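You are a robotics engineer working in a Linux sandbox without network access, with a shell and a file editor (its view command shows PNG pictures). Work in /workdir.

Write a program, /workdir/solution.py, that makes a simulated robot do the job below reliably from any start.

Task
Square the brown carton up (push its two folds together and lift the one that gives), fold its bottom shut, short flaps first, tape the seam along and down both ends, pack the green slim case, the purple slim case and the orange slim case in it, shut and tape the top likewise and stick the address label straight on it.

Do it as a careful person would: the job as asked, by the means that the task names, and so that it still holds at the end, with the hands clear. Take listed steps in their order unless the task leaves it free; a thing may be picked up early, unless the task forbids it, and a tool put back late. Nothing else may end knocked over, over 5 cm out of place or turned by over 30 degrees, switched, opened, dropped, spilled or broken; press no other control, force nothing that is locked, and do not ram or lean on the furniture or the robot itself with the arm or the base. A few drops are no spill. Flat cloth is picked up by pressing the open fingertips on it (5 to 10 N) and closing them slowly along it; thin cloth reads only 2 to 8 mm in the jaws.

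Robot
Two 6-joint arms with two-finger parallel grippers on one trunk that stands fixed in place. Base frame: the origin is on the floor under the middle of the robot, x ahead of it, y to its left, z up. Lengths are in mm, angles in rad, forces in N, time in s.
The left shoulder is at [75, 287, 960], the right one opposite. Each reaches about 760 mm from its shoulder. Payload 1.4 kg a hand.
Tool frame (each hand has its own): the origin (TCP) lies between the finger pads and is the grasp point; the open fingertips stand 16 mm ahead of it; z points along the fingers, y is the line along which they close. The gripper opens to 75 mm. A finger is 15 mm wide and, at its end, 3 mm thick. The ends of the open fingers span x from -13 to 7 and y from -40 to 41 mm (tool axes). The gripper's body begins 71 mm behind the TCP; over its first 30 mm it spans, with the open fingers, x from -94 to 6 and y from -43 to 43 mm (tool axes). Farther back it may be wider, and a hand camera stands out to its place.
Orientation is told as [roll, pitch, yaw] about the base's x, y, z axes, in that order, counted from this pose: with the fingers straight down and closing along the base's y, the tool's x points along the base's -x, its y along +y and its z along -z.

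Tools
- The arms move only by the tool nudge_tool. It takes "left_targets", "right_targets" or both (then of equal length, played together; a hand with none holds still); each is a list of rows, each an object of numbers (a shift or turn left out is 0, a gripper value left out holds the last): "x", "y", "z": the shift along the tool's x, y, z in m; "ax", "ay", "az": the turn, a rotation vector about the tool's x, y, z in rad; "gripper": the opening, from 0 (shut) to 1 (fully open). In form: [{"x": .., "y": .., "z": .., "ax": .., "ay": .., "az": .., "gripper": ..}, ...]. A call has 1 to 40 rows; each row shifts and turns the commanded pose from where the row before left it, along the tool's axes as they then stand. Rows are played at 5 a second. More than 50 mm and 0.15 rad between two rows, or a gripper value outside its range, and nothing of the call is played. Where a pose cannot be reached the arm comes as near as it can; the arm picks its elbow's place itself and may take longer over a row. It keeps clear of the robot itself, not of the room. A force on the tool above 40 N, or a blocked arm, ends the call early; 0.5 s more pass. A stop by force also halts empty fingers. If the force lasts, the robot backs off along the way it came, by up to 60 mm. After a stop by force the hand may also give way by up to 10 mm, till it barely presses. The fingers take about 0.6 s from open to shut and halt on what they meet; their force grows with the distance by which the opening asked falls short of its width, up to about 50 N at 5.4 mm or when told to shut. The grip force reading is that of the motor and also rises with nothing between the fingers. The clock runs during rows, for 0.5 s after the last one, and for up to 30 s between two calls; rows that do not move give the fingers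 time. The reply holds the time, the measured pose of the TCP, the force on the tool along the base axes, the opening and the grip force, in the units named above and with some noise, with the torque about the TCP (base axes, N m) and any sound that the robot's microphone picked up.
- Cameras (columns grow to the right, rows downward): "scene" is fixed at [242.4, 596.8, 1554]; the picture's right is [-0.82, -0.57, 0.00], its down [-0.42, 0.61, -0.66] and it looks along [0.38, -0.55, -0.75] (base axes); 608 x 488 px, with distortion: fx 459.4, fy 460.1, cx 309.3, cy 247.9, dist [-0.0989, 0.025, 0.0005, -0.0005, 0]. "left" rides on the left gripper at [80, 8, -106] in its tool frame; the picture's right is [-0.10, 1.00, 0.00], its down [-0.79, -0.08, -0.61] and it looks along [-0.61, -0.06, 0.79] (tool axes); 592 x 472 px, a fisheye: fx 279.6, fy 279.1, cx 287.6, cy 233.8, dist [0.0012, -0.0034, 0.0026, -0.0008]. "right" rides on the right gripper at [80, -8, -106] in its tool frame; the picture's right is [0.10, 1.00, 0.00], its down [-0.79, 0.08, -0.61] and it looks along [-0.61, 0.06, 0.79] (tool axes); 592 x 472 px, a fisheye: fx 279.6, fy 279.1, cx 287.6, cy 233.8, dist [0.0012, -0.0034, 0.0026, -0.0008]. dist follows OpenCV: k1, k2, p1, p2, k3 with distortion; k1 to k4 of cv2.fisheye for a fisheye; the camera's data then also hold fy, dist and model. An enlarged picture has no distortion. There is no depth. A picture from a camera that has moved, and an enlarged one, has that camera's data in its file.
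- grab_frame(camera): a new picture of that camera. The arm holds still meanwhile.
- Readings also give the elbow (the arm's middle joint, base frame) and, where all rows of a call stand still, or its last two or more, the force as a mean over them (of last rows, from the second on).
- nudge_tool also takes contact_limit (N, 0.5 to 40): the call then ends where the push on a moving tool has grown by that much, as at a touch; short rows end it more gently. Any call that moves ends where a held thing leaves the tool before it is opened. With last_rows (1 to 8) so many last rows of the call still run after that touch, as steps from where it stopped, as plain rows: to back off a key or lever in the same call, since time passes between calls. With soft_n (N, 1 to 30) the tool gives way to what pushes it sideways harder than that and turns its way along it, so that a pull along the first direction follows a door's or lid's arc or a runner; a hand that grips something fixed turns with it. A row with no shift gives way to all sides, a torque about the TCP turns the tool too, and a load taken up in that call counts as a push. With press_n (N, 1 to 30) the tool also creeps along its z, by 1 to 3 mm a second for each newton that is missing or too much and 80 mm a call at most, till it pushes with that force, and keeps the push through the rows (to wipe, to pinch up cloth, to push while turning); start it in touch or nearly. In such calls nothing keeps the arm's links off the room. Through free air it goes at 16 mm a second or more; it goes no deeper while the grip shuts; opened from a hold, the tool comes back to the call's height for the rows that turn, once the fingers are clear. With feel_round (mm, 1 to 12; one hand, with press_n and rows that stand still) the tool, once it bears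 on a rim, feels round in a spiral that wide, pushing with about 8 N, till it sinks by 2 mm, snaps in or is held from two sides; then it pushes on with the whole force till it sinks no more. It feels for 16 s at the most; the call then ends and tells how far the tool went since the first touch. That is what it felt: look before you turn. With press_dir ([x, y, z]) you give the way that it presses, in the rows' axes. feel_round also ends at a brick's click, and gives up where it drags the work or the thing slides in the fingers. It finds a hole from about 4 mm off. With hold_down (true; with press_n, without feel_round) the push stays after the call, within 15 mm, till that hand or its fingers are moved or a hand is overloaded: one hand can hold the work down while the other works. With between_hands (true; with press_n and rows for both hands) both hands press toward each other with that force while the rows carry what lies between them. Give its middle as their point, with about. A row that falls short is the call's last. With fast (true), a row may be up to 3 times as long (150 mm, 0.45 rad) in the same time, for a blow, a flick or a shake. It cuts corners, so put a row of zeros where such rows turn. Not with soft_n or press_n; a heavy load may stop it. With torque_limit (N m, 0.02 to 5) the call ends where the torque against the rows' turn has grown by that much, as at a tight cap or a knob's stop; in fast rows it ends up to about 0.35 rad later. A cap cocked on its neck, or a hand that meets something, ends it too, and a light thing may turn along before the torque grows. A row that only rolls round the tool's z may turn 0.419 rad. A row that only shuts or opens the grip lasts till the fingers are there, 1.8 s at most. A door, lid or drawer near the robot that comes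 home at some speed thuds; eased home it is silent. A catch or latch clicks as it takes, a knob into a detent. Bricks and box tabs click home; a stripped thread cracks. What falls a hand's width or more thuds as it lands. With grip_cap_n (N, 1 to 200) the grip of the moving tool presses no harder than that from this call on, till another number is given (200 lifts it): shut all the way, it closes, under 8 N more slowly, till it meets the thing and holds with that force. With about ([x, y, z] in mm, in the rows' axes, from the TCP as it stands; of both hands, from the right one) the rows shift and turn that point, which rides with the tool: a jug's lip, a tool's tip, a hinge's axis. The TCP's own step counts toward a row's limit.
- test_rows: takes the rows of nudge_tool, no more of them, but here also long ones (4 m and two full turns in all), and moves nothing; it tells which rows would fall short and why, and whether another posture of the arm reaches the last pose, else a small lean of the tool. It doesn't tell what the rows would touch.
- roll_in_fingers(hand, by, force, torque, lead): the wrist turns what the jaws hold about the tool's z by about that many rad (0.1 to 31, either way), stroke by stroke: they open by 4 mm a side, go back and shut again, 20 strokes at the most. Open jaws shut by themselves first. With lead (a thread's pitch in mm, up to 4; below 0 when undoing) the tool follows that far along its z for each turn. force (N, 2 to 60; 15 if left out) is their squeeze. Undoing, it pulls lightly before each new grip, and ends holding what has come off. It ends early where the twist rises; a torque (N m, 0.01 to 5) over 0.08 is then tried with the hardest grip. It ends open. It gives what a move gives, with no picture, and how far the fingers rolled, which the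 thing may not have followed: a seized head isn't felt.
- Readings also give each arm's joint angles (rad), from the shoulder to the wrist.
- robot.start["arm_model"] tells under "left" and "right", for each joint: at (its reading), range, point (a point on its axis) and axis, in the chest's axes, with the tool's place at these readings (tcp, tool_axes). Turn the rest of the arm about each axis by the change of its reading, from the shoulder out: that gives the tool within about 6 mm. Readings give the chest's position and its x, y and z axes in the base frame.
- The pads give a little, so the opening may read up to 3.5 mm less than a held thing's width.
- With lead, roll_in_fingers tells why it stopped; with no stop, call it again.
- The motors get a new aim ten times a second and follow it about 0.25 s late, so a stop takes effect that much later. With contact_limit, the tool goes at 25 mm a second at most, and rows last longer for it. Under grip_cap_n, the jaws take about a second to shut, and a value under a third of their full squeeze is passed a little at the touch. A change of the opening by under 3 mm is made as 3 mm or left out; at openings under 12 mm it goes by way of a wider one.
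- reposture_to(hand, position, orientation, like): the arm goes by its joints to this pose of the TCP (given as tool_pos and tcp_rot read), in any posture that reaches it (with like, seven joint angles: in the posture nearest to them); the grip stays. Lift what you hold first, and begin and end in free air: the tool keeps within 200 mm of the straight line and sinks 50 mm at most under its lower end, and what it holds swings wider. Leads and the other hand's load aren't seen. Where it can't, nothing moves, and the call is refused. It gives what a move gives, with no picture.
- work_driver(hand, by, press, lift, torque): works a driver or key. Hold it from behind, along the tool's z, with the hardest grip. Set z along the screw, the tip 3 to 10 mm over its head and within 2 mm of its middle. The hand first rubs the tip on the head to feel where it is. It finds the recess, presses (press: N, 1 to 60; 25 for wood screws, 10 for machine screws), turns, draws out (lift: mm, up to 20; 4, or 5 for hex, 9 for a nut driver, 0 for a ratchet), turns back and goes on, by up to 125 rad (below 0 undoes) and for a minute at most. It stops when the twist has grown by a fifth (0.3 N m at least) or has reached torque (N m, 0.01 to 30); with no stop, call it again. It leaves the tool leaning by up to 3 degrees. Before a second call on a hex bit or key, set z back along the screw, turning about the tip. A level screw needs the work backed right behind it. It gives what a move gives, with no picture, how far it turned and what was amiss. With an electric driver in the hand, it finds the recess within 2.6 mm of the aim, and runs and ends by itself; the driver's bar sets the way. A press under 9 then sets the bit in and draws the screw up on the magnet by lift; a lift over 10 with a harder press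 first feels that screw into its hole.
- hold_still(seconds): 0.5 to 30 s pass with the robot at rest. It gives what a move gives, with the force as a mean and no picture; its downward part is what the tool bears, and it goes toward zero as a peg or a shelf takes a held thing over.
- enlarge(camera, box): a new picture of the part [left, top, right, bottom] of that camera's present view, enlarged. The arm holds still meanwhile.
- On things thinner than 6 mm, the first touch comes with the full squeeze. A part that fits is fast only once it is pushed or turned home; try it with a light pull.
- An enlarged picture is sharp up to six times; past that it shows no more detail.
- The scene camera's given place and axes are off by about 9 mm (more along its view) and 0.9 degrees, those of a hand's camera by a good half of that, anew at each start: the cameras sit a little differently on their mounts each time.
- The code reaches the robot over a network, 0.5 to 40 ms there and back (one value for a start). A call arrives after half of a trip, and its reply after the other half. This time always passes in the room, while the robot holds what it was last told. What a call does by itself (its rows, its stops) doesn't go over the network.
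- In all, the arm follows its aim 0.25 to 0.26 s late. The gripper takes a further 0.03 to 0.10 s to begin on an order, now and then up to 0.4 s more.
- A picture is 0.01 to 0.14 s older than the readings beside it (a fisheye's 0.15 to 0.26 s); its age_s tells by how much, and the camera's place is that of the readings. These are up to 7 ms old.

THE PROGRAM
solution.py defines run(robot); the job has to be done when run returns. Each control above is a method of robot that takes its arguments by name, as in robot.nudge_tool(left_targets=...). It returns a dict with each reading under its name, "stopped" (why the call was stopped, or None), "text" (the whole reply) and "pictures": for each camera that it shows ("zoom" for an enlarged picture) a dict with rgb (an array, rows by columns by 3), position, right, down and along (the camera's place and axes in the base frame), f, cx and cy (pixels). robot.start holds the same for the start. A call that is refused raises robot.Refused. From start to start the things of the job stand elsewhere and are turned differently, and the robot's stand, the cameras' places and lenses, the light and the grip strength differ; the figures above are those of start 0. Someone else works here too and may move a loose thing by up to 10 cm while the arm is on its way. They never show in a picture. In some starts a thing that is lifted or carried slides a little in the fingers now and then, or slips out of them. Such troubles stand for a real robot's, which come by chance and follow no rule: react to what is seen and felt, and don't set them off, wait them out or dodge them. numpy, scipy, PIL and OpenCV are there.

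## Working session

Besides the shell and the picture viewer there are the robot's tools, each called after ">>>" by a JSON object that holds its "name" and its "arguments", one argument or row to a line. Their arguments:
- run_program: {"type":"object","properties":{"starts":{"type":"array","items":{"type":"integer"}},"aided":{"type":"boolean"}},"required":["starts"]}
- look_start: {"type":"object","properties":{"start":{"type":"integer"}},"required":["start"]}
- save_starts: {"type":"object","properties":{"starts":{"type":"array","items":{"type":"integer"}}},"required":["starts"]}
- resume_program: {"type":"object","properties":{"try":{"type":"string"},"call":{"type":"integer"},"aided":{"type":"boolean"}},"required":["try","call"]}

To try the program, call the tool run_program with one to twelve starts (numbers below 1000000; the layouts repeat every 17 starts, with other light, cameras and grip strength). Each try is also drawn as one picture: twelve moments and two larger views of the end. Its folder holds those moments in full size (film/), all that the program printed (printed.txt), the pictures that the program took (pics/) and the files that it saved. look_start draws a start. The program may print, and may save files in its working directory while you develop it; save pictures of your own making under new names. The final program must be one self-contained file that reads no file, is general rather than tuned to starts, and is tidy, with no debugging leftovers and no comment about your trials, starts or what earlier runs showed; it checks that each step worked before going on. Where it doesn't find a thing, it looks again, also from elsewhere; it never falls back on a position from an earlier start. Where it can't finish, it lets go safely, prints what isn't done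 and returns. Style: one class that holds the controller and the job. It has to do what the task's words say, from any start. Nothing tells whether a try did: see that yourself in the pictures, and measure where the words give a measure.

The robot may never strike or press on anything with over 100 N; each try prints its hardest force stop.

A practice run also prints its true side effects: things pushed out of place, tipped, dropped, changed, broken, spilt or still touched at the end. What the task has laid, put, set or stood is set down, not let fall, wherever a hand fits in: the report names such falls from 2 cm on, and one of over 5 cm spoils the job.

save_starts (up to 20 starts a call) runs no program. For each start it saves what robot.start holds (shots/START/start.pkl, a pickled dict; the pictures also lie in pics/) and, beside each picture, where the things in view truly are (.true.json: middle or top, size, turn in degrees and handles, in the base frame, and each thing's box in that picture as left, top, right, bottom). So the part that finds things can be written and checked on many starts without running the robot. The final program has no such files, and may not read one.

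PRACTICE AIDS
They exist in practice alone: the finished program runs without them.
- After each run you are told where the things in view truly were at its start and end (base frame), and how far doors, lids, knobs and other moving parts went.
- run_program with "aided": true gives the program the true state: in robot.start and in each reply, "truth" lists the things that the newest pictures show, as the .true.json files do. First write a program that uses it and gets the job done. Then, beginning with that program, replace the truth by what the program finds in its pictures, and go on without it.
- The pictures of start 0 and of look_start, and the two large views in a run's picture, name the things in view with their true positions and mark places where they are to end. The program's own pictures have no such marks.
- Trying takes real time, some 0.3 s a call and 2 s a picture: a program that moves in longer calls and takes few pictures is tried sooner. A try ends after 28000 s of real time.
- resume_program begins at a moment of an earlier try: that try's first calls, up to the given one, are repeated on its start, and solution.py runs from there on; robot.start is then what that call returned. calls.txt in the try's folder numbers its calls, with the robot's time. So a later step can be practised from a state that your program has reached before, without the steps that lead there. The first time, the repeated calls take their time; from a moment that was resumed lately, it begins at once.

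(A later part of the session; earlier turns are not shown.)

```bash
cd /workdir; cat src/0_geometry.py src/1_vision.py src/2_shapes.py
```

```text
"""Sets up a flat carton, packs three cases into it, tapes it shut and labels it.

Lengths are in mm, forces in N, joint angles in rad and all other angles in degrees.
"""
from collections import namedtuple

import cv2
import numpy as np
from scipy.optimize import lsq_linear
from scipy.spatial.transform import Rotation

HANDS = ('left', 'right')
CAMERAS = HANDS + ('scene',)
SIDE = {'left': 1, 'right': -1}
X, Y, UP = np.eye(3)
ZERO = np.zeros(3)
FINGERS_DOWN = np.diag([-1., 1., -1.])
TABLE = 740.

# The arms: joint ranges, servo stiffness (N m/rad), and the lag that friction leaves when a joint moves up or down.
LOW = np.array([-2.583, -1.536, 0.45, -1.536, 0.22, -2.059])
HIGH = np.array([3.019, 2.059, 3.054, 1.536, 2.92, 2.059])
STIFFNESS = np.array([80., 80., 80., 10., 10., 10.])
FRICTION_UP = np.array([7.5, 16.5, 15., 15.5, 15.5, 15.5]) / 1000
FRICTION_DOWN = np.array([-5., -21., -18., -19., -15., -12.]) / 1000
# What the motors do not read: the links' give per N m of gravity and per rad of servo lag, and the first joint's play.
SAG = np.radians([0., .05, .03, .27, .63, 1.3])
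FLEX = np.array([.05, .05, .03, .11, .17, .2])
PLAY = np.array([.0022, 0., 0., 0., 0., 0.])
TIP = np.array([-1., 0., 16.])

# The tool point `at` is to be at p, with the tool's axes R, and to push with `force` there.
Aim = namedtuple('Aim', 'p R at force grip', defaults=(TIP, ZERO, None))


def vec(*values):
    return np.array(values, float)


def length(v):
    return float(np.sqrt(np.dot(v, v)))


def unit(v):
    return np.asarray(v, float) / length(v)


def cross(a, b):
    return vec(a[1] * b[2] - a[2] * b[1], a[2] * b[0] - a[0] * b[2], a[0] * b[1] - a[1] * b[0])


def cos(degrees):
    return np.cos(np.radians(degrees))


def sin(degrees):
    return np.sin(np.radians(degrees))


def heading(v):
    return float(np.degrees(np.arctan2(v[1], v[0])))


def matrix(rotation_vector):
    return cv2.Rodrigues(np.asarray(rotation_vector, float))[0]


def rotvec(R):
    return Rotation.from_matrix(R).as_rotvec()


def turn(axis, degrees):
    return matrix(unit(axis) * np.radians(degrees))


def leaned(x, top=ZERO):
    """Tool axes with the fingers down and x along `x`, then the wrist leaned toward `top` by its length in degrees."""
    x = unit(x)
    return matrix(np.radians(cross(UP, top))) @ np.column_stack([x, cross(-UP, x), -UP])


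def shifted(aim, by=ZERO, **changes):
    return aim._replace(**{'p': aim.p + by, 'grip': None, **changes})


def chain(hand, q):
    """The joints' places and axes, and the TCP with the tool's axes."""
    s = SIDE[hand]
    base = vec(60, 300 * s, 960)
    swing = matrix(UP * -s * q[0])
    upper, fore, wrist = (swing @ matrix(Y * angle) for angle in np.cumsum(q[1:4]))
    neck = wrist @ matrix(X * -s * (q[4] - np.pi / 2))
    tool = neck @ matrix(UP * -s * q[5])
    shoulder = base + 20 * swing[:, 0]
    elbow = shoulder + 264 * upper[:, 2]
    pitch = elbow + fore @ vec(-60, 0, 245)
    centre = pitch + 74 * wrist[:, 2]
    axes = [-s * UP, swing[:, 1], swing[:, 1], swing[:, 1], -s * wrist[:, 0], -s * neck[:, 2]]
    places = [base, shoulder, elbow, pitch, centre, centre]
    return np.array(places), np.array(axes), centre + tool @ vec(44, 0, 166.3), tool


def forward(hand, q):
    return chain(hand, q)[2:]


def jacobian(hand, q, at=ZERO):
    """Motion of the tool point `at` (m) and turn of the tool per rad of each joint."""
    places, axes, p, R = chain(hand, q)
    return np.vstack([np.cross(axes, (p + R @ at - places) / 1000).T, axes.T])


def inverse(hand, p, R):
    s = SIDE[hand]
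    centre = p - R @ vec(44, 0, 166.3) - vec(60, 300 * s, 960)
    yaw = np.arctan2(centre[1], centre[0])
    M = matrix(UP * -yaw) @ R
    pitch = (np.arctan2(M[0, 2], M[2, 2]) + .5) % (2 * np.pi) - .5
    side = -np.arcsin(np.clip(M[1, 2], -1, 1))
    N = matrix(X * -side) @ matrix(Y * -pitch) @ M
    out, high = np.hypot(*centre[:2]) - 20 - 74 * np.sin(pitch), centre[2] - 74 * np.cos(pitch)
    fore = np.hypot(60, 245)
    bend = np.arccos(np.clip((out ** 2 + high ** 2 - 264 ** 2 - fore ** 2) / (2 * 264 * fore), -1, 1))
    q2 = np.arctan2(out, high) - np.arctan2(fore * np.sin(bend), 264 + fore * np.cos(bend))
    q3 = bend + np.arctan2(60, 245)
    return vec(-s * yaw, q2, q3, pitch - q2 - q3, np.pi / 2 - s * side, -s * np.arctan2(N[1, 0], N[0, 0]))


def gravity(hand, q):
    """The torque of the arm's own weight on each joint."""
    places, axes, p, R = chain(hand, q)
    centres = np.vstack([(places[1:4] + places[2:5]) / 2, places[4], p + R @ vec(-35, 0, -95)])
    weights = np.triu(np.tile(9.81 * vec(1.2, 1., .4, .4, .7), (6, 1)), -1)
    levers = (weights @ centres - weights.sum(1)[:, None] * places) / 1000
    return (np.cross(levers, -UP) * axes).sum(1)


def flex(hand, q, lag):
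    """How far the links stand from where the motors read them, their fixed offsets aside."""
    return SAG * gravity(hand, q) - FLEX * lag - PLAY * np.tanh(lag / .003)


# Joint angles (degrees) from which the cameras are calibrated; the first is the resting place.
SURVEY = {
    'left': [(-68, -42, 134, 56, 47, -86), (38, 31, 63, 74, 137, -82), (66, 38, 102, 63, 160, -56),
             (-11, -34, 149, -18, 90, -53), (48, 6, 161, -60, 143, -48), (56, 40, 61, 77, 158, 80),
             (39, 40, 46, 73, 130, 79), (44, 17, 76, 79, 105, 95), (43, 13, 65, 71, 91, 46),
             (-41, 1, 161, -31, 24, 109), (-18, 15, 161, -63, 59, 57), (12, -37, 153, -32, 71, 101),
             (-24, 24, 47, 79, 57, -25)],
    'right': [(0, -25, 116, 66, 75, 0), (52, 46, 61, 57, 149, -70), (66, 32, 49, 78, 160, -20),
              (43, -26, 107, 42, 94, -68), (3, -26, 104, 50, 55, -87), (59, 27, 145, -78, 142, -88),
              (46, 34, 137, -66, 103, -76), (-10, -37, 149, -3, 61, -32), (48, 16, 135, -63, 77, 82),
              (-12, -1, 115, 70, 17, 72), (40, 30, 54, 73, 75, 92), (60, 14, 85, 60, 112, 107),
              (55, 57, 43, 59, 148, 44)]}
# Further postures from which either hand looks for what did not show.
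LOOKOUTS = (-25, -38, 128, 62, 78, -30), (5, 5, 95, 62, 85, 0), (35, 0, 95, 70, 105, 40)
# Likely size of each camera's errors: six joint offsets, shift and twist of the mount, focal length.
SPREAD = np.array([[.03] * 6 + [4.] * 3 + [.006] * 3 + [.005]] * 2 + [[0.] * 6 + [7.] * 3 + [.01] * 3 + [.005]])


def pixels(shot, local):
    """Pixels of points given in the camera's axes."""
    off_axis = np.hypot(local[..., 0], local[..., 1]) + 1e-9
    k = shot['dist']
    if shot['model'] == 'fisheye':
        angle = np.arctan2(off_axis, local[..., 2])
        radius = angle * np.polyval([*k[::-1], 1], np.minimum(angle, 1.4) ** 2)
    else:
        radius = off_axis / np.maximum(local[..., 2], .01 * off_axis)
        radius = radius * np.polyval([k[1], k[0], 1], np.minimum(radius, 1.2) ** 2)
    scale = vec(shot['f'], shot['fy']) / (1 + shot['stretch'])
    return local[..., :2] * (radius / off_axis)[..., None] * scale + (shot['cx'], shot['cy'])


def project(shot, points):
    return pixels(shot, (np.asarray(points, float) - shot['place']) @ shot['axes'])


def rays(shot, where):
    """Unit rays in the camera's axes through these pixels."""
    K = np.array([[shot['f'], 0, shot['cx']], [0, shot['fy'], shot['cy']], [0, 0, 1]])
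    undistort = cv2.fisheye.undistortPoints if shot['model'] == 'fisheye' else cv2.undistortPoints
    flat = undistort(np.asarray(where, float).reshape(-1, 1, 2), K, np.array(shot['dist'], float))[:, 0]
    along = np.column_stack([flat, np.ones(len(flat))])
    return along / np.linalg.norm(along, axis=1, keepdims=True)


def block(xs, ys, zs):
    return np.array([(x, y, z) for x in xs for y in ys for z in zs], float)


def rod(a, b, radius):
    side = unit(cross(b - a, vec(.3, .5, .8)))
    ring = [radius * (side * cos(t) + cross(unit(b - a), side) * sin(t)) for t in range(0, 360, 45)]
    return np.array([a + (b - a) * t + r for t in np.linspace(0, 1, 4) for r in ring])


def robot_parts(hand, q, opening):
    """Point clouds of the arm's convex parts: fingers, rail and motor first."""
    places, axes, p, R = chain(hand, q)
    profile = ((16, -5, 2), (-12, -31, 7), (-33, -50, 16), (-51, -95, 24), (-70, -95, 26))
    parts = [np.vstack([block((x, 7), (s * opening / 2, s * (opening / 2 + thick)), (z,)) for z, x, thick in pair])
             for s in (1, -1) for pair in zip(profile, profile[1:])]
    parts += [block((-97, -45, 7), (-44, 0, 44), (-68, -92)), rod(vec(-46, 0, -90), vec(-46, 0, -200), 34),
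              rod(vec(-20, 8 * SIDE[hand], -126), vec(105, 8 * SIDE[hand], -126), 22)]
    links = [rod(places[i] - 30 * unit(places[i + 1] - places[i]), places[i + 1] + 30 * unit(places[i + 1] - places[i]), 52)
             for i in (1, 2, 3)]
    bend = places[2] + turn(axes[2], -45) @ (places[3] - places[2]) * .3
    links += [np.vstack([rod(places[2], bend, 55), rod(bend, places[3], 45)]),
              rod(places[4], places[4] + 102 * SIDE[hand] * axes[4], 38)]
    return [part @ R.T + p for part in parts] + links


def hidden(shot, margin):
    """Where the arms, or the screens named in the picture, hide the room."""
    mask = np.zeros(shot['rgb'].shape[:2], np.uint8)
    parts = [part for hand, (q, opening) in shot['arms'].items()
             for part in robot_parts(hand, q, opening)[:9 if hand == shot['camera'] else None]]
    for part in parts + shot.get('screens', []):
        local = (part - shot['place']) @ shot['axes']
        local = local[local[:, 2] > .1 * np.linalg.norm(local, axis=1)]
        if len(local) > 2:
            cv2.fillConvexPoly(mask, cv2.convexHull(pixels(shot, local).astype(np.int32)), 1)
    return cv2.dilate(mask, np.ones((2 * margin + 1,) * 2, np.uint8)) > 0


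def features(shot):
    """Rays and descriptors of the picture's landmarks."""
    grey = cv2.resize(cv2.cvtColor(shot['rgb'], cv2.COLOR_RGB2GRAY), None, fx=2, fy=2, interpolation=cv2.INTER_CUBIC)
    free = cv2.resize((~hidden(shot, 20)).astype(np.uint8), None, fx=2, fy=2, interpolation=cv2.INTER_NEAREST)
    points, looks = cv2.SIFT_create(1500, contrastThreshold=.02, enable_precise_upscale=True).detectAndCompute(grey, free)
    if len(points) < 2:
        return np.tile(UP, (2, 1)), np.zeros((2, 128), np.float32)
    return rays(shot, np.array([point.pt for point in points]) / 2 - .25), np.sqrt(looks / looks.sum(1, keepdims=True))


def matches(a, b):
    """Index pairs of the landmarks that two pictures share."""
    alike = a['looks'] @ b['looks'].T
    j = alike.argmax(1)
    second, first = np.partition(alike, -2, 1)[:, -2:].T
    i = np.flatnonzero((alike.argmax(0)[j] == np.arange(len(j))) & (1 - first < .6 * (1 - second)))
    A, B = a['rays'][i], b['rays'][j[i]]
    skew = np.cross(A @ a['axes'].T, B @ b['axes'].T) @ unit(a['place'] - b['place'] + 1e-6)
    keep = (A[:, 2] > .3) & (B[:, 2] > .3) & (abs(skew) < .15)
    if keep.sum() < 15:
        return []
    i, A, B = i[keep], A[keep], B[keep]
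    agree = cv2.findEssentialMat(A[:, :2] / A[:, 2:], B[:, :2] / B[:, 2:], np.eye(3), cv2.RANSAC, .999, .004)[1]
    return [] if agree is None or agree.sum() < 14 else [(k, j[k]) for k in i[agree.ravel() > 0]]


def sightings(shots):
    """Picture number, landmark number and ray for each sighting of a landmark seen at least three times."""
    leader, groups = {}, {}

    def root(key):
        while leader.setdefault(key, key) != key:
            key = leader[key]
        return key

    shots = [dict(shot, **dict(zip(('rays', 'looks'), features(shot)))) for shot in shots]
    for a in range(len(shots)):
        for b in range(a):
            for i, j in matches(shots[a], shots[b]):
                leader[root((a, i))] = root((b, j))
    for key in list(leader):
        groups.setdefault(root(key), []).append(key)
    tracks = [[key for key in group if sum(key[0] == other[0] for other in group) == 1] for group in groups.values()]
    tracks = [t for t in tracks if len(t) >= 3 and np.ptp([shots[a]['place'] for a, _ in t], axis=0).max() > 60]
    if len(tracks) < 40:
        raise RuntimeError('too few landmarks to calibrate the cameras')
    seen = [(a, n, shots[a]['rays'][i]) for n, track in enumerate(tracks) for a, i in track]
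    return [np.array(column) for column in zip(*seen)]


def ray_misses(origins, directions, landmark, weights):
    """Each ray's angular miss of the point nearest to all rays of its landmark."""
    across = (np.eye(3) - directions[:, :, None] * directions[:, None]) * weights[:, None, None]
    terms = np.concatenate([across, across @ origins[:, :, None]], 2)
    sums = np.add.reduceat(terms, np.flatnonzero(np.diff(landmark, prepend=-1)))
    points = np.linalg.solve(sums[:, :, :3] + 1e-9 * np.eye(3), sums[:, :, 3:])[landmark, :, 0] - origins
    return points / np.linalg.norm(points, axis=1, keepdims=True) - directions


def ramp(values, zero, one):
    return np.clip((values - zero) / (one - zero), 0, 1)


def table_colour(shot):
    """The commonest colourless shade on the table in this picture."""
    where = project(shot, block(np.arange(360, 640, 8), np.arange(-380, 580, 8), (TABLE,))).round().astype(int)
    where = where[((where >= 0) & (where < shot['rgb'].shape[1::-1])).all(1)]
    where = where[~hidden(shot, 5)[where[:, 1], where[:, 0]]]
    colours = np.log(cv2.blur(shot['rgb'], (3, 3))[where[:, 1], where[:, 0]] + 3.)
    colours = colours[colours[:, 1] > np.percentile(colours[:, 1], 80) - .45]
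    warmth = colours[:, 0] - colours[:, 2]
    return np.median(colours[warmth < np.percentile(warmth, 15) + .12], 0)


def likeness(shot, kind):
    """Per pixel: 1 where it has the colour of `kind`, -1 where it has not, 0 where the picture cannot tell."""
    raw = cv2.GaussianBlur(shot['rgb'].astype(np.float32), (0, 0), .8)
    red, green, blue = np.moveaxis(np.log(raw + 3) - shot['table'], 2, 0)
    a, b = red - green, green - blue
    lit = ramp(np.maximum(red, green), -1.5, -1.1)
    if kind == 'card':
        match = (2 * ramp(b, .07, .23) * ramp(a, -.05, .05) - 1) * ramp(a, .6, .5) * lit
    elif kind == 'red':
        match = 2 * ramp(a - b, .2, .45) * ramp(a, .25, .45) * ramp(b, -.25, -.15) * lit - 1
    elif kind == 'orange':
        match = 2 * ramp(a, .3, .5) * ramp(a - .6 * b, .1, .25) * ramp(b, .15, .3) - 1
    elif kind == 'green':
        match = 2 * ramp(a, -.08, -.22) * ramp(green, -.1, -.3) - 1
    elif kind == 'purple':
        match = 2 * ramp(b, -.1, -.3) * ramp(a, 0, .08) - 1
    elif kind == 'dark':
        match = ramp(np.maximum(red, green), -.15, -.4)
    else:
        white = ramp(blue, .12, .32) * ramp(abs(b), .25, .15)
        match = 2 * cv2.morphologyEx(white, cv2.MORPH_CLOSE, np.ones((7, 7))) - 1
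    return (match * ~hidden(shot, 3) * (raw.max(2) > 6)).astype(np.float32)


def sample(shot, image, points):
    """The image's values at a grid of points in the room; 0 outside the picture."""
    ahead = (points - shot['place']) @ shot['axes'][:, 2] > .3 * np.linalg.norm(points - shot['place'], axis=-1)
    return cv2.remap(image, project(shot, points).astype(np.float32), None, cv2.INTER_LINEAR) * ahead.astype(np.float32)


def plane(centre, u, v, half_u, half_v, step):
    a, b = np.meshgrid(np.arange(-half_u, half_u + 1, step), np.arange(-half_v, half_v + 1, step))
    return centre + a[..., None] * u + b[..., None] * v


def sweep(shots, kind, size, centre, reach):
    """Middle and heading of the level rectangle near `centre` that best shows the colour, with none of it around.

    What is white has to be framed by the dark feeder as well.
    """
    maps = [likeness(shot, kind) for shot in shots]
    frames = [(kind == 'white') * likeness(shot, 'dark') / 2 - np.maximum(image, 0) for shot, image in zip(shots, maps)]
    inner, outer = (tuple(side // 4 + rim | 1 for side in size) for rim in (0, 10))
    best = []
    for angle in range(-90, 90, 6):
        grid = plane(centre, *turn(UP, angle)[:, :2].T, reach, reach, 4)
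        votes, frame = (sum(sample(shot, image, grid) for shot, image in zip(shots, images)) for images in (maps, frames))
        within, around = (cv2.boxFilter(frame, -1, box, normalize=False) for box in (inner, outer))
        score = cv2.blur(votes, inner) + (around - within) / (np.prod(outer) - np.prod(inner))
        score[(grid[..., 0] < 190) & (abs(grid[..., 1]) < 480)] = -9
        best.append((score.max(), *grid.reshape(-1, 3)[score.argmax()], angle))
    return np.array(max(best)[1:])


def window(shot, kind, centre, radius):
    """The colour's likeness as a lens without distortion would see it round `centre`, and that lens."""
    ahead = unit(centre - shot['place'])
    right = unit(cross(shot['axes'][:, 1], ahead))
    axes = np.column_stack([right, cross(ahead, right), ahead])
    distance = max(length(centre - shot['place']), .7 * radius)
    grid = plane(shot['place'] + distance * ahead, right, axes[:, 1], radius, radius, radius / 200)[:401, :401]
    return sample(shot, likeness(shot, kind), grid), shot['place'], axes, 200 * distance / radius


def outline(view, parts):
    image, place, axes, focal = view
    mask = np.zeros(image.shape, np.uint8)
    for part in parts:
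        local = (part - place) @ axes
        corners = 200 + focal * local[:, :2] / np.maximum(local[:, 2:], 20)
        cv2.fillConvexPoly(mask, cv2.convexHull((16 * corners).astype(np.int32)), 1, cv2.LINE_8, 4)
    return mask


def fit(shots, kind, shape, start, steps, radius):
    """The values near `start` for which the convex parts of shape(*values) best cover the colour in all pictures.

    Also gives the share of the shape that shows the colour, from -1 to 1, in the pictures that see it.
    """
    views = [window(shot, kind, np.vstack(shape(*start)).mean(0), radius) for shot in shots]

    def score(values):
        parts = shape(*values)
        return sum(np.vdot(view[0], outline(view, parts)) for view in views)

    values, best = np.array(start, float), score(start)
    for scale in .5 ** np.arange(6):
        for _ in range(12):
            before = values
            for step in np.diag(steps)[np.nonzero(steps)] * scale:
                for trial in (values + step, values - step):
                    if (found := score(trial)) > best + 30 * scale:
                        values, best = trial, found
                        break
            if values is before:
                break
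    masks = [outline(view, shape(*values)) for view in views]
    seen = sum(np.vdot(abs(view[0]), mask) for view, mask in zip(views, masks))
    return values, best / max(seen, .25 * max(mask.sum() for mask in masks), 1)


def lying(points, x, y, z, angle):
    """Points of a thing's own frame, for that thing at this place and heading."""
    return points @ turn(UP, angle).T + vec(x, y, z)


def axes_of(place):
    """A thing's origin, and the level directions along and across its heading."""
    return vec(*place[:3]), *turn(UP, place[3])[:, :2].T


def disc(x, y, radius, zs):
    return np.array([(x + radius * cos(t), y + radius * sin(t), z) for t in range(0, 360, 20) for z in zs])


def carton_panels(centre, u, v, w, upper=(0, 0, 0, 0), lower=(0, 0, 0, 0)):
    """Walls and flaps of the carton, whose axis is w; the flaps' angles are those at +u, -u, +v and -v."""
    panels = []
    walls = ((u, 113, v, 88, 47), (-u, 113, v, 88, 47), (v, 88, u, 113, 50.5), (-v, 88, u, 113, 50.5))
    for (out, away, along, half, high), *angles in zip(walls, upper, lower):
        edge = centre + out * away + np.outer((-1, 1), along) * half
        hinge = centre + out * away + np.outer((-1, 1), along) * (half - 9)
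        panels.append(np.vstack([edge + w * high, edge - w * high]))
        for end, angle in zip((w, -w), angles):
            panels.append(np.vstack([hinge + end * high, hinge + end * (high + 86 * cos(angle)) - out * 86 * sin(angle)]))
    return panels


def flat_shape(*place):
    return [lying(block((-135.5, 135.5), (-194, 194), (1, 10)), *place)]


def tube_shape(x, y, z, angle, lower, lean, left, right):
    """The carton lying on a short wall, open toward the robot, its long walls leaning to the left by `lean`."""
    foot, ahead, v = axes_of((x, y, z, angle))
    u = UP * cos(lean) + v * sin(lean)
    return carton_panels(foot + 113 * u, u, v, -ahead, (0, 0, left, right), (lower,) * 4)


def standing_shape(x, y, z, angle, lower, *upper):
    """The carton with its axis upright, z being the height of its walls' middle."""
    middle, u, v = axes_of((x, y, z, angle))
    return carton_panels(middle, u, v, UP, upper, (lower,) * 4)


def case_shape(*place):
    halves = (77, 18, 11), (69, 26, 11), (69, 18, 19), (73.5, 22.5, 15.5)
    return [lying(np.vstack([block((-a, a), (-b, b), (19 - c, 19 + c)) for a, b, c in halves]), *place)]


def gun_shape(*place):
    """The tape gun's red parts, handle and hub; its origin is under the handle's middle and it heads for its roller."""
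    return [lying(block((-62, 62), (-11, 11), (17, 41)), *place), lying(disc(126, 25, 37, (55, 57)), *place)]


def label_shape(*place):
    return [lying(block((-57, 57), (-38, 38), (75,)), *place)]


def held_label(aside, along, twist):
    """The label as it droops from the fingers, in the tool's frame."""
    return block((-38, 38), (0,), (-15, 99)) @ (turn(Y, twist) @ turn(X, -9)).T + TIP + (aside, 0, along)


# Colour, shape, size and height of the patch to search for, and the radius that holds the thing.
THINGS = {'flat carton': ('card', flat_shape, (271, 386), 8, 280), 'tape gun': ('red', gun_shape, (124, 24), 35, 190),
          'address label': ('white', label_shape, (114, 76), 75, 110),
          **{colour + ' case': (colour, case_shape, (150, 50), 25, 130) for colour in ('green', 'purple', 'orange')}}
CASES = ('green case', 'purple case', 'orange case')
# The corners of the boxes that hold each thing, in its own frame.
BOXES = {'carton': [((-114, -89, -137), (114, 89, 137))], 'address label': [((-57, -60, 0), (86, 60, 80))],
         'tape gun': [((-62, -12, 0), (70, 12, 42)), ((70, -50, 0), (245, 80, 58))],
         **dict.fromkeys(CASES, [((-77, -26, 0), (77, 26, 38))])}
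OPEN, SHUT = (0, 0, 0, 0), (90, 90, 90, 90)
TUBE_STEPS, STANDING_STEPS = (30, 30, 0, 5, 0, 5, 5, 5), (20, 20, 0, 4, 0, 0, 0, 4, 4)


def leftover(shots, kind, parts, radius):
    """How much of the colour shows just outside these parts, as a share of what shows inside."""
    outside = inside = 0
    for shot in shots:
        view = window(shot, kind, np.vstack(parts).mean(0), radius)
        mask = outline(view, parts)
        rim = cv2.dilate(mask, np.ones((41, 41))) - cv2.dilate(mask, np.ones((7, 7)))
        outside += (view[0][rim > 0] > .5).sum()
        inside += (view[0][mask > 0] > .5).sum()
    return outside / max(inside, 1)


def tape_shown(shots, top, u, v):
    """For the near end, the seam and the far end: how much warmer in colour than the card beside it each seen bit is."""
    faces = (-u, -UP, (12, 26, 40)), (UP, u, range(-100, 101, 20)), (u, -UP, (12, 26, 40))
    shown = [{} for _ in faces]
    for shot in shots:
        colour = np.log(cv2.blur(shot['rgb'], (3, 3)) + np.float32(3)) - np.float32(shot['table'])
        warmth = colour[..., 0] - colour[..., 2]
        carton = np.float32(~hidden(shot, 3) & (warmth > .15))
        for bits, (out, along, places) in zip(shown, faces):
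            for place in places:
                centre = top + 113.5 * u * (out @ u) + along * place
                grids = [plane(centre + aside * v, along, v, 3, 10, 2) for aside in (0, 48, -48)]
                middle, *sides = (np.median(sample(shot, warmth, grid)) if sample(shot, carton, grid).mean() > .8 else None
                                  for grid in grids)
                sides = [side for side in sides if side is not None]
                if sides and middle is not None and unit(shot['place'] - centre) @ out > .2 + .4 * out[2]:
                    bits[place] = max(bits.get(place, -1), middle - np.mean(sides))
    return [np.array(list(bits.values())) for bits in shown]


# How the fingers' sloping edge meets each flap as it folds: the flap's angle, the offset along its hinge, the edge's
# rise, swing and roll, the flap's distance from the fingertips, and the downward force.
FOLDS = {'far': ((0, -10, 11, 15, 10, 34, 9), (12, -10, 11, 15, 10, 32, 9), (45, -10, 11, 15, 10, 26, 7),
                 (75, -10, 14, 15, 10, 22, 5), (90, -10, 32, 13, 9, 22, 5), (120, -10, 47, 9, 6, 22, 5)),
         'near': ((0, -12, 12, 18, -18, 34, 9), (12, -12, 12, 18, -18, 32, 9), (45, -12, 13, 18, -18, 26, 7),
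                  (70, -12, 17, 18, -18, 22, 5), (85, -12, 22, 18, -18, 22, 6), (110, -12, 22, 18, -18, 22, 10)),
         'left': ((0, 0, 13, 0, 18, 32, 11), (12, 0, 13, 0, 18, 32, 11), (30, 5, 13, 0, 15, 30, 9),
                  (50, 10, 13, 0, 12, 28, 9), (90, 20, 13, 0, 7, 24, 12)),
         'right': ((0, 60, -14, 0, 14, 22, 8), (20, 60, -14, 0, 14, 22, 9), (40, 60, -6, 0, 12, 22, 9),
                   (90, 40, 14, 0, 8, 18, 6))}
SKID, HEEL = unit((-45, 0, -49)), vec(-5, 0, 16)
# The tape gun in the left hand: its roller and its hub.
ROLLER, HUB = vec(186.5, 34.5, 0), disc(80, -25, 37, (-31,))
# The convex parts of each held thing, in the tool's frame.
HELD = {'tape gun': [block((-108, 16), (-11, 11), (-16, 8)), np.vstack([disc(80, -25, 56, (-33, 25)), disc(186, 30, 16, (-33, 25))])],
        'address label': [held_label(0, 0, 0)], **dict.fromkeys(CASES, [block((-101, 57), (-27, 27), (-7, 33))])}
# The weight of each held thing, and its centre in the tool's frame.
WEIGHTS = {'tape gun': (4.3, vec(75, -15, 0)), **dict.fromkeys(CASES, (.6, vec(-22, 0, 12)))}
```

```bash
cd /workdir; cat src/4_motion.py src/5_find.py
```

```text
class CartonJob:
    """The controller of both arms and the job that it does."""

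    def __init__(self, robot):
        self.robot = robot
        self.reading = dict(robot.start)
        self.sounds = []
        self.errors = dict(zip(CAMERAS, np.zeros(SPREAD.shape)))
        self.greys, self.places, self.twists = {}, {}, {}
        self.table, self.work, self.packing, self.room, self.gun_home = TABLE, None, None, None, None
        self.roller_at, self.aside, self.packed, self.labelled = ROLLER, 0., {}, False
        self.held, self.screens = dict.fromkeys(HANDS), []
        self.sent, self.lead, self.aim, self.wanted = {}, {}, {}, {}
        self.stand_still()

    @staticmethod
    def require(condition, trouble):
        if not condition:
            raise RuntimeError(trouble)

    # ---- Moving the arms ----

    def call(self, control, **arguments):
        try:
            reply = getattr(self.robot, control)(**arguments)
        except self.robot.Refused as refusal:
            raise RuntimeError(f'{control} was refused: {refusal}') from None
        self.reading.update({name: value for name, value in reply.items() if name != 'pictures'})
        self.sounds += [line for line in reply['text'].split('\n') if line.startswith('heard')]
        return reply

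    def motors(self, hand):
        return np.delete(self.reading[hand + '_joint angles'], 2)

    def joints(self, hand):
        """The joints' true angles."""
        q = self.motors(hand)
        return q + self.errors[hand][:6] + flex(hand, q, self.sent[hand] - q)

    def point(self, hand, at=None):
        p, R = forward(hand, self.joints(hand))
        return p + R @ (self.aim[hand].at if at is None else at)

    def opening(self, hand):
        return self.reading[hand + '_grip_width']

    def stand_still(self):
        """Takes the arms' present places as their aims, as the robot does after a stop."""
        for hand in HANDS:
            self.sent[hand], self.lead[hand] = self.motors(hand), np.zeros(6)
            self.aim_here(hand)

    def aim_here(self, hand, force=ZERO):
        self.wanted[hand] = self.joints(hand)
        p, R = forward(hand, self.wanted[hand])
        self.aim[hand] = Aim(p + R @ TIP, R, TIP, force)

    def lag_for(self, hand, q, aim):
        """The servo lag that bears the hand's load and makes the aim's force."""
        weight, centre = WEIGHTS.get(self.held[hand], (0., ZERO))
        torque = jacobian(hand, q, aim.at)[:3].T @ aim.force + weight * jacobian(hand, q, centre)[2]
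        return torque / STIFFNESS

    def joint_range(self, hand):
        return LOW + self.errors[hand][:6] + .04, HIGH + self.errors[hand][:6] - .04

    def slack(self, hand, aim):
        """How far (rad) an aim keeps inside the joints' ranges, or its camera (per 200 mm) from the robot's stand."""
        q = inverse(hand, aim.p - aim.R @ aim.at, aim.R)
        low, high = self.joint_range(hand)
        x, y, z = aim.p + aim.R @ (vec(85, 0, -126) - aim.at)
        stand = min(max(x - 190, z - 880), max(np.hypot(x - 60, abs(y) - 300) - 105, z - 1030))
        return min((q - low).min(), (high - q).min(), stand / 200)

    def clearance(self, hand, aim, *names, **places):
        """How far the arm at this aim keeps from these things, where they lie or at the places given."""
        parts = robot_parts(hand, inverse(hand, aim.p - aim.R @ aim.at, aim.R), aim.grip or 0)
        points = np.vstack([(part + part[:, None]).reshape(-1, 3) / 2 for part in parts])
        places.update({name: self.places[name] for name in names})
        local = {name: (points - place[:3]) @ turn(UP, place[3]) for name, place in places.items()}
        return min(np.maximum(low - local[name], local[name] - high).max(1).min() for name in places for low, high in BOXES[name])

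    def roomiest(self, hand, aims, enough=.15):
        """The first aim with enough slack, or else the one with the most."""
        return max(aims, key=lambda aim: min(self.slack(hand, aim), enough))

    def solve(self, hand, aim, near):
        """True joint angles for an aim. Where the joints run out, the tool's axes give way before its point does."""
        q = inverse(hand, aim.p - aim.R @ aim.at, aim.R)
        low, high = self.joint_range(hand)
        if (q > low).all() and (q < high).all():
            return q
        q, weights = np.clip(near, low, high), vec(1, 1, 1, .03, .03, .03)
        for _ in range(30):
            p, R = forward(hand, q)
            miss = np.r_[(aim.p - p - R @ aim.at) / 1000, rotvec(aim.R @ R.T)] * weights
            system = np.vstack([jacobian(hand, q, aim.at) * weights[:, None], .01 * np.eye(6)])
            bounds = np.maximum(low - q, -.2), np.minimum(high - q, .2)
            step = lsq_linear(system, np.r_[miss, np.zeros(6)], bounds, 'bvls').x
            q = q + step
            if abs(step).max() < 5e-4:
                break
        return q

    def command_for(self, hand, q, aim):
        """Motor angles that bring the joints to q against friction, load and the aim's force."""
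        self.lead[hand] = np.clip(self.lead[hand] + 12 * (q - self.wanted[hand]), np.minimum(FRICTION_DOWN, self.lead[hand]),
                                  np.maximum(FRICTION_UP, self.lead[hand]))
        self.wanted[hand] = q
        lag = self.lead[hand] + self.lag_for(hand, q, aim)
        return np.clip(q - self.errors[hand][:6] - flex(hand, q, lag) + lag, LOW + .003, HIGH - .003)

    def leg(self, ends, step, swing, by_joints):
        """The motor angles of each hand on its way to its next aim."""
        starts, count = {}, 1
        for hand, end in ends.items():
            old, q = self.aim[hand], self.wanted[hand]
            start = Aim(old.p + old.R @ (end.at - old.at), old.R, end.at, old.force)
            spin = rotvec(start.R.T @ end.R)
            travel = self.solve(hand, end, np.clip(inverse(hand, end.p - end.R @ end.at, end.R), LOW, HIGH)) - q if by_joints else 0
            starts[hand] = start, spin, q, travel
            count = max(count, length(end.p - start.p) / step, length(end.force - start.force) / 4,
                        np.degrees(max(length(spin), np.abs(travel).max())) / swing)
        count = int(np.ceil(count - 1e-6))
        for share in np.arange(1, count + 1) / count:
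            row = {}
            for hand, (start, spin, q, travel) in starts.items():
                end = self.aim[hand] = ends[hand]
                aim = Aim(start.p + share * (end.p - start.p), start.R @ matrix(share * spin), end.at,
                          start.force + share * (end.force - start.force))
                q = q + share * travel if by_joints else self.solve(hand, aim, self.wanted[hand])
                row[hand] = self.command_for(hand, q, aim), end.grip
            yield row

    def rows_to(self, targets):
        """Rows for nudge_tool that lead to these motor angles, each within the tool's limits."""
        count = 1
        while True:
            rows = {hand: [] for hand in targets}
            for hand, (q, grip) in targets.items():
                poses = [forward(hand, angles) for angles in np.linspace(self.sent[hand], q, count + 1)]
                for (p0, R0), (p1, R1) in zip(poses, poses[1:]):
                    rows[hand].append(np.r_[R0.T @ (p1 - p0) / 1000, rotvec(R0.T @ R1)].round(9))
            if all(length(row[:3]) < .049 and length(row[3:]) < .148 for hand in rows for row in rows[hand]):
                break
            count += 1
        for hand, (q, grip) in targets.items():
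            self.sent[hand] = q
            opening = {} if grip is None else {'gripper': float(np.clip(grip / 75, 0, 1))}
            rows[hand] = [dict(zip(('x', 'y', 'z', 'ax', 'ay', 'az'), row.tolist()), **opening) for row in rows[hand]]
        return rows

    def move(self, left=None, right=None, step=25, swing=6, rest=1, by_joints=False, again=True, **options):
        """Takes each hand through its aim or list of aims, `step` mm and `swing` degrees a row at most."""
        ways = {hand: [way] if isinstance(way, Aim) else list(way) for hand, way in zip(HANDS, (left, right)) if way}
        rows = {hand: [] for hand in ways}
        for i in range(max(map(len, ways.values()))):
            for targets in self.leg({hand: way[min(i, len(way) - 1)] for hand, way in ways.items()}, step, swing, by_joints):
                for hand, more in self.rows_to(targets).items():
                    rows[hand] += more
        rows = {hand: rows[hand] + [{'x': 0.}] * rest for hand in rows}
        for first in range(0, len(next(iter(rows.values()))), 40):
            reply = self.call('nudge_tool', **{hand + '_targets': rows[hand][first:first + 40] for hand in rows}, **options)
            if reply['stopped']:
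                self.stand_still()
                raise RuntimeError(f"the arms were stopped: {reply['stopped']}")
            if 'out of reach' in reply['text']:
                self.regain_command(*ways)
                miss = max(length(self.point(hand, way[-1].at) - way[-1].p) for hand, way in ways.items())
                self.require(miss < (70 if again else 25), 'an arm could not reach its place')
                if again:
                    self.move(**{hand: way[-1] for hand, way in ways.items()}, step=step, rest=rest, again=False, **options)
                return

    def regain_command(self, *hands):
        """Orders the arms to where they stand, so that their command is known again after rows that fell short."""
        for hand in hands:
            self.sent[hand], self.lead[hand] = self.motors(hand), np.zeros(6)
            self.call('reposture_to', hand=hand, position=list(self.reading[hand + '_tool_pos']),
                      orientation=list(self.reading[hand + '_tcp_rot']), like=list(self.reading[hand + '_joint angles']))
            self.aim_here(hand)

    def go(self, hand, *aims, **options):
        self.move(**{hand: aims}, **options)

    def together(self, *stages, **options):
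        """Moves through stages that each hold an aim for both hands."""
        self.move(**{hand: [stage[hand] for stage in stages] for hand in stages[0]}, **options)

    def grip(self, hands, opening, cap=200):
        self.move(**{hand: shifted(self.aim[hand], grip=opening) for hand in hands}, rest=5, grip_cap_n=cap)

    def settle(self, *hands, within=1.2):
        """Corrects what friction has left of the way to the aims."""
        for _ in range(4):
            off = [hand for hand in hands if length(self.point(hand) - self.aim[hand].p) > within]
            if not off:
                return
            for hand in off:
                miss = self.wanted[hand] - self.joints(hand)
                lead = self.lead[hand] + miss
                fresh = (miss * lead <= 0) | (abs(lead) < .006)
                lead = np.where(fresh, .7 * np.where(miss > 0, FRICTION_UP, FRICTION_DOWN), lead)
                lead = np.where(abs(miss) < .002, self.lead[hand], lead)
                self.lead[hand] = np.clip(lead, 2.2 * FRICTION_DOWN, 2.2 * FRICTION_UP)
            self.move(**{hand: shifted(self.aim[hand]) for hand in off})

    def has_arrived(self, hand, within=7):
        """Whether nothing has held the hand off its aim or above it."""
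        miss = self.point(hand) - self.aim[hand].p
        return length(np.maximum(miss, (-np.inf, -np.inf, 0))) < within

    def push(self, hand):
        """The force at the aim's point that the arm exerts beyond friction and load."""
        q, aim = self.motors(hand), self.aim[hand]
        lag = self.sent[hand] - q - self.lead[hand] - self.lag_for(hand, q, aim._replace(force=ZERO))
        J = jacobian(hand, q, aim.at)[:3]
        return np.linalg.solve(J @ (J.T / STIFFNESS[:, None]), J @ lag)

    def touch(self, aims, way, force, search=24):
        """Moves each hand on from its aim along `way` till it is held back, and presses there with `force`."""
        going = dict(aims)
        for depth in range(4, search + 1, 5):
            self.move(**{hand: shifted(aim, way * depth) for hand, aim in going.items()}, step=8)
            going = {hand: aim for hand, aim in going.items() if (self.aim[hand].p - self.point(hand)) @ way < 3.5}
            if not going:
                break
        self.require(not going, 'a hand did not meet what it reached for')
        self.move(**{hand: shifted(aim, way * ((self.point(hand) - aim.p) @ way), force=aim.force + way * force)
                     for hand, aim in aims.items()})

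    def posture(self, hand, degrees, grip=0):
        return Aim(*forward(hand, np.radians(degrees)), ZERO, grip=grip)

    def park(self, *hands, grip=0):
        self.move(**{hand: self.posture(hand, SURVEY[hand][0], grip) for hand in hands}, by_joints=True)
        self.regain_command(*hands)

    # ---- Calibration ----

    def look(self, camera):
        """A new picture with the camera's true place and axes."""
        shot = dict(self.call('grab_frame', camera=camera)['pictures'][camera], camera=camera, table=self.greys.get(camera))
        shot['arms'] = {hand: (self.joints(hand), self.opening(hand)) for hand in HANDS}
        poses = {hand: forward(hand, self.joints(hand)) for hand in HANDS}
        shot['screens'] = [part @ R.T + p for hand, (p, R) in poses.items() for part in HELD.get(self.held[hand], ())]
        place, axes = shot['position'], np.column_stack([shot['right'], shot['down'], shot['along']])
        if camera in HANDS:
            p, R = self.reading[camera + '_tool_pos'], self.reading[camera + '_tcp_rot']
            R = Rotation.from_euler('xyz', R).as_matrix() @ FINGERS_DOWN
            place, axes = R.T @ (place - p), R.T @ axes
            shot['angles'] = self.joints(camera) - self.errors[camera][:6]
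        shot['mount'] = place, Rotation.from_matrix(axes).as_matrix()
        return self.placed(shot, self.errors[camera])

    @staticmethod
    def placed(shot, error):
        p, R = forward(shot['camera'], shot['angles'] + error[:6]) if 'angles' in shot else (ZERO, np.eye(3))
        place, axes = shot['mount']
        return dict(shot, place=p + R @ (place + error[6:9]), axes=R @ matrix(error[9:12]) @ axes, stretch=error[12])

    def survey(self):
        """Pictures of the room from many postures of both arms."""
        self.park(*HANDS)
        shots = [self.look('scene')]
        for hand in HANDS:
            for degrees in SURVEY[hand][1:]:
                self.go(hand, self.posture(hand, degrees), by_joints=True, step=45, swing=8, rest=2)
                shots.append(self.look(hand))
            self.park(hand)
        return shots

    def calibrate(self):
        """Fits the joint offsets and camera mounts so that all sightings of each landmark meet."""
        shots = self.survey()
        picture, landmark, ray = sightings(shots)
        camera = np.array([CAMERAS.index(shot['camera']) for shot in shots])
        angle = np.arccos(ray[:, 2]) + 1e-9
        free = np.flatnonzero(SPREAD)

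        def errors(x):
            return np.bincount(free, x * SPREAD.flat[free], SPREAD.size).reshape(SPREAD.shape)

        def misses(x, weights):
            error = errors(x)
            views = [self.placed(shot, error[c]) for shot, c in zip(shots, camera)]
            wide = angle * (1 + error[camera[picture], 12])
            local = np.column_stack([ray[:, :2] * (np.sin(wide) / np.sin(angle))[:, None], np.cos(wide)])
            directions = (np.array([view['axes'] for view in views])[picture] @ local[:, :, None])[:, :, 0]
            return ray_misses(np.array([view['place'] for view in views])[picture], directions, landmark, weights ** 2)

        def residuals(x, weights, scale):
            return np.r_[(misses(x, weights) * weights[:, None]).ravel() / (5 * scale), x]

        x, weights = np.zeros(len(free)), np.ones(len(ray))
        for scale in np.geomspace(.04, .002, 12):
            for _ in range(3):
                miss = np.linalg.norm(misses(x, weights), axis=1)
                weights = 1 / (1 + (miss / (2 * scale)) ** 2)
            now = residuals(x, weights, scale)
            J = np.array([residuals(x + 1e-3 * nudge, weights, scale) - now for nudge in np.eye(len(x))]).T * 1e3
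            x = x - np.linalg.solve(J.T @ J, J.T @ now)
        self.require(np.median(miss) < .005, 'the cameras could not be calibrated')
        self.errors = dict(zip(CAMERAS, errors(x)))
        for hand in HANDS:
            self.aim_here(hand)
        self.greys = {camera: table_colour(self.look(camera)) for camera in CAMERAS}

    # ---- Finding things ----

    def looks(self, cameras=CAMERAS):
        return [self.look(camera) for camera in cameras]

    def search(self, see, cameras=CAMERAS, shots=None):
        """What `see` makes of these cameras' pictures. While that is None, their hands look from elsewhere."""
        found = see(shots or self.looks(cameras))
        if found is not None or 'scene' not in cameras:
            return found
        free = [hand for hand in HANDS if hand in cameras]
        before = {hand: self.aim[hand] for hand in free}
        self.retreat(*free)
        above = {hand: self.aim[hand] for hand in free}
        for degrees in LOOKOUTS[:len(free) + 1]:
            if found is None:
                self.move(**{hand: self.posture(hand, degrees, None) for hand in free}, by_joints=True, rest=2)
                found = see(self.looks(cameras))
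        self.together(above, by_joints=True)
        self.together(before)
        return found

    def spot(self, name, shots, near=None):
        """Place and heading of a thing on the table, or None if these pictures do not show it."""
        kind, shape, size, height, radius = THINGS[name]
        shots = [dict(shot, screens=shot['screens'] + self.screens) for shot in shots]
        centre, reach = (vec(500, 100, 0), 560) if near is None else (vec(*near[:2], 0), radius + 110)
        guess = sweep(shots, kind, size, centre + UP * (self.table + height), reach) - (0, 0, height, 0)
        flips = (0,) if shape is not gun_shape else (0, 180) if near is None else (180 * (cos(guess[3] - near[3]) < 0),)
        fits = [fit(shots, kind, shape, guess + (0, 0, 0, flip), (6, 6, 2, 3), radius) for flip in flips]
        place, quality = max(fits, key=lambda found: found[1])
        apart = name not in CASES or leftover(shots, kind, shape(*place), radius) < .3
        return place if quality > .5 and apart and abs(place[2] - self.table) < 25 else None

    def find(self, name, cameras=CAMERAS, shots=None):
        """Where a thing lies now. It is sought where it lay before, and then all over the table."""

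        def see(pictures):
            found = self.spot(name, pictures, self.places.get(name))
            return self.spot(name, pictures) if found is None and name in self.places else found

        place = self.search(see, cameras, shots)
        self.require(place is not None, f'the {name} was not found')
        self.places[name] = place
        return place

    def retreat(self, *hands, height=300):
        """Lifts these hands straight up till they pass over all that stands on the table."""
        for hand in hands:
            self.aim_here(hand)
        low = {hand: self.table + height - self.point(hand)[2] for hand in hands}
        if any(rise > 0 for rise in low.values()):
            self.move(**{hand: shifted(self.aim[hand], UP * rise) for hand, rise in low.items() if rise > 0})

    def come_to(self, find, hover):
        """Takes the hands to hover(place) and looks again, till the thing is still where they went."""
        place = find()
        for _ in range(4):
            self.move(**hover(place), by_joints=True, rest=2)
            earlier, place = place, find()
            if length(place[:2] - earlier[:2]) < 15:
                return place
        raise RuntimeError('a thing kept moving')

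    def match(self, shape, guesses, steps, shots):
        """The values of the carton's shape near one of the guesses, or None if the pictures show no such shape."""
        fits = [fit(shots, 'card', shape, guess, steps, 290) for guess in guesses]
        fits = [(values, quality, leftover(shots, 'card', shape(*values), 290)) for values, quality in fits]
        values, quality, left = max(fits, key=lambda found: found[1] - 2 * found[2])
        if quality < .85 - .05 * len(self.packed) or left > .06:
            return None
        self.screens = shape(*values)
        return values

    def follow(self, shape, guesses, steps, cameras=CAMERAS):
        values = self.search(lambda shots: self.match(shape, guesses, steps, shots), cameras)
        self.require(values is not None, 'the carton is not as it should be')
        return values
```

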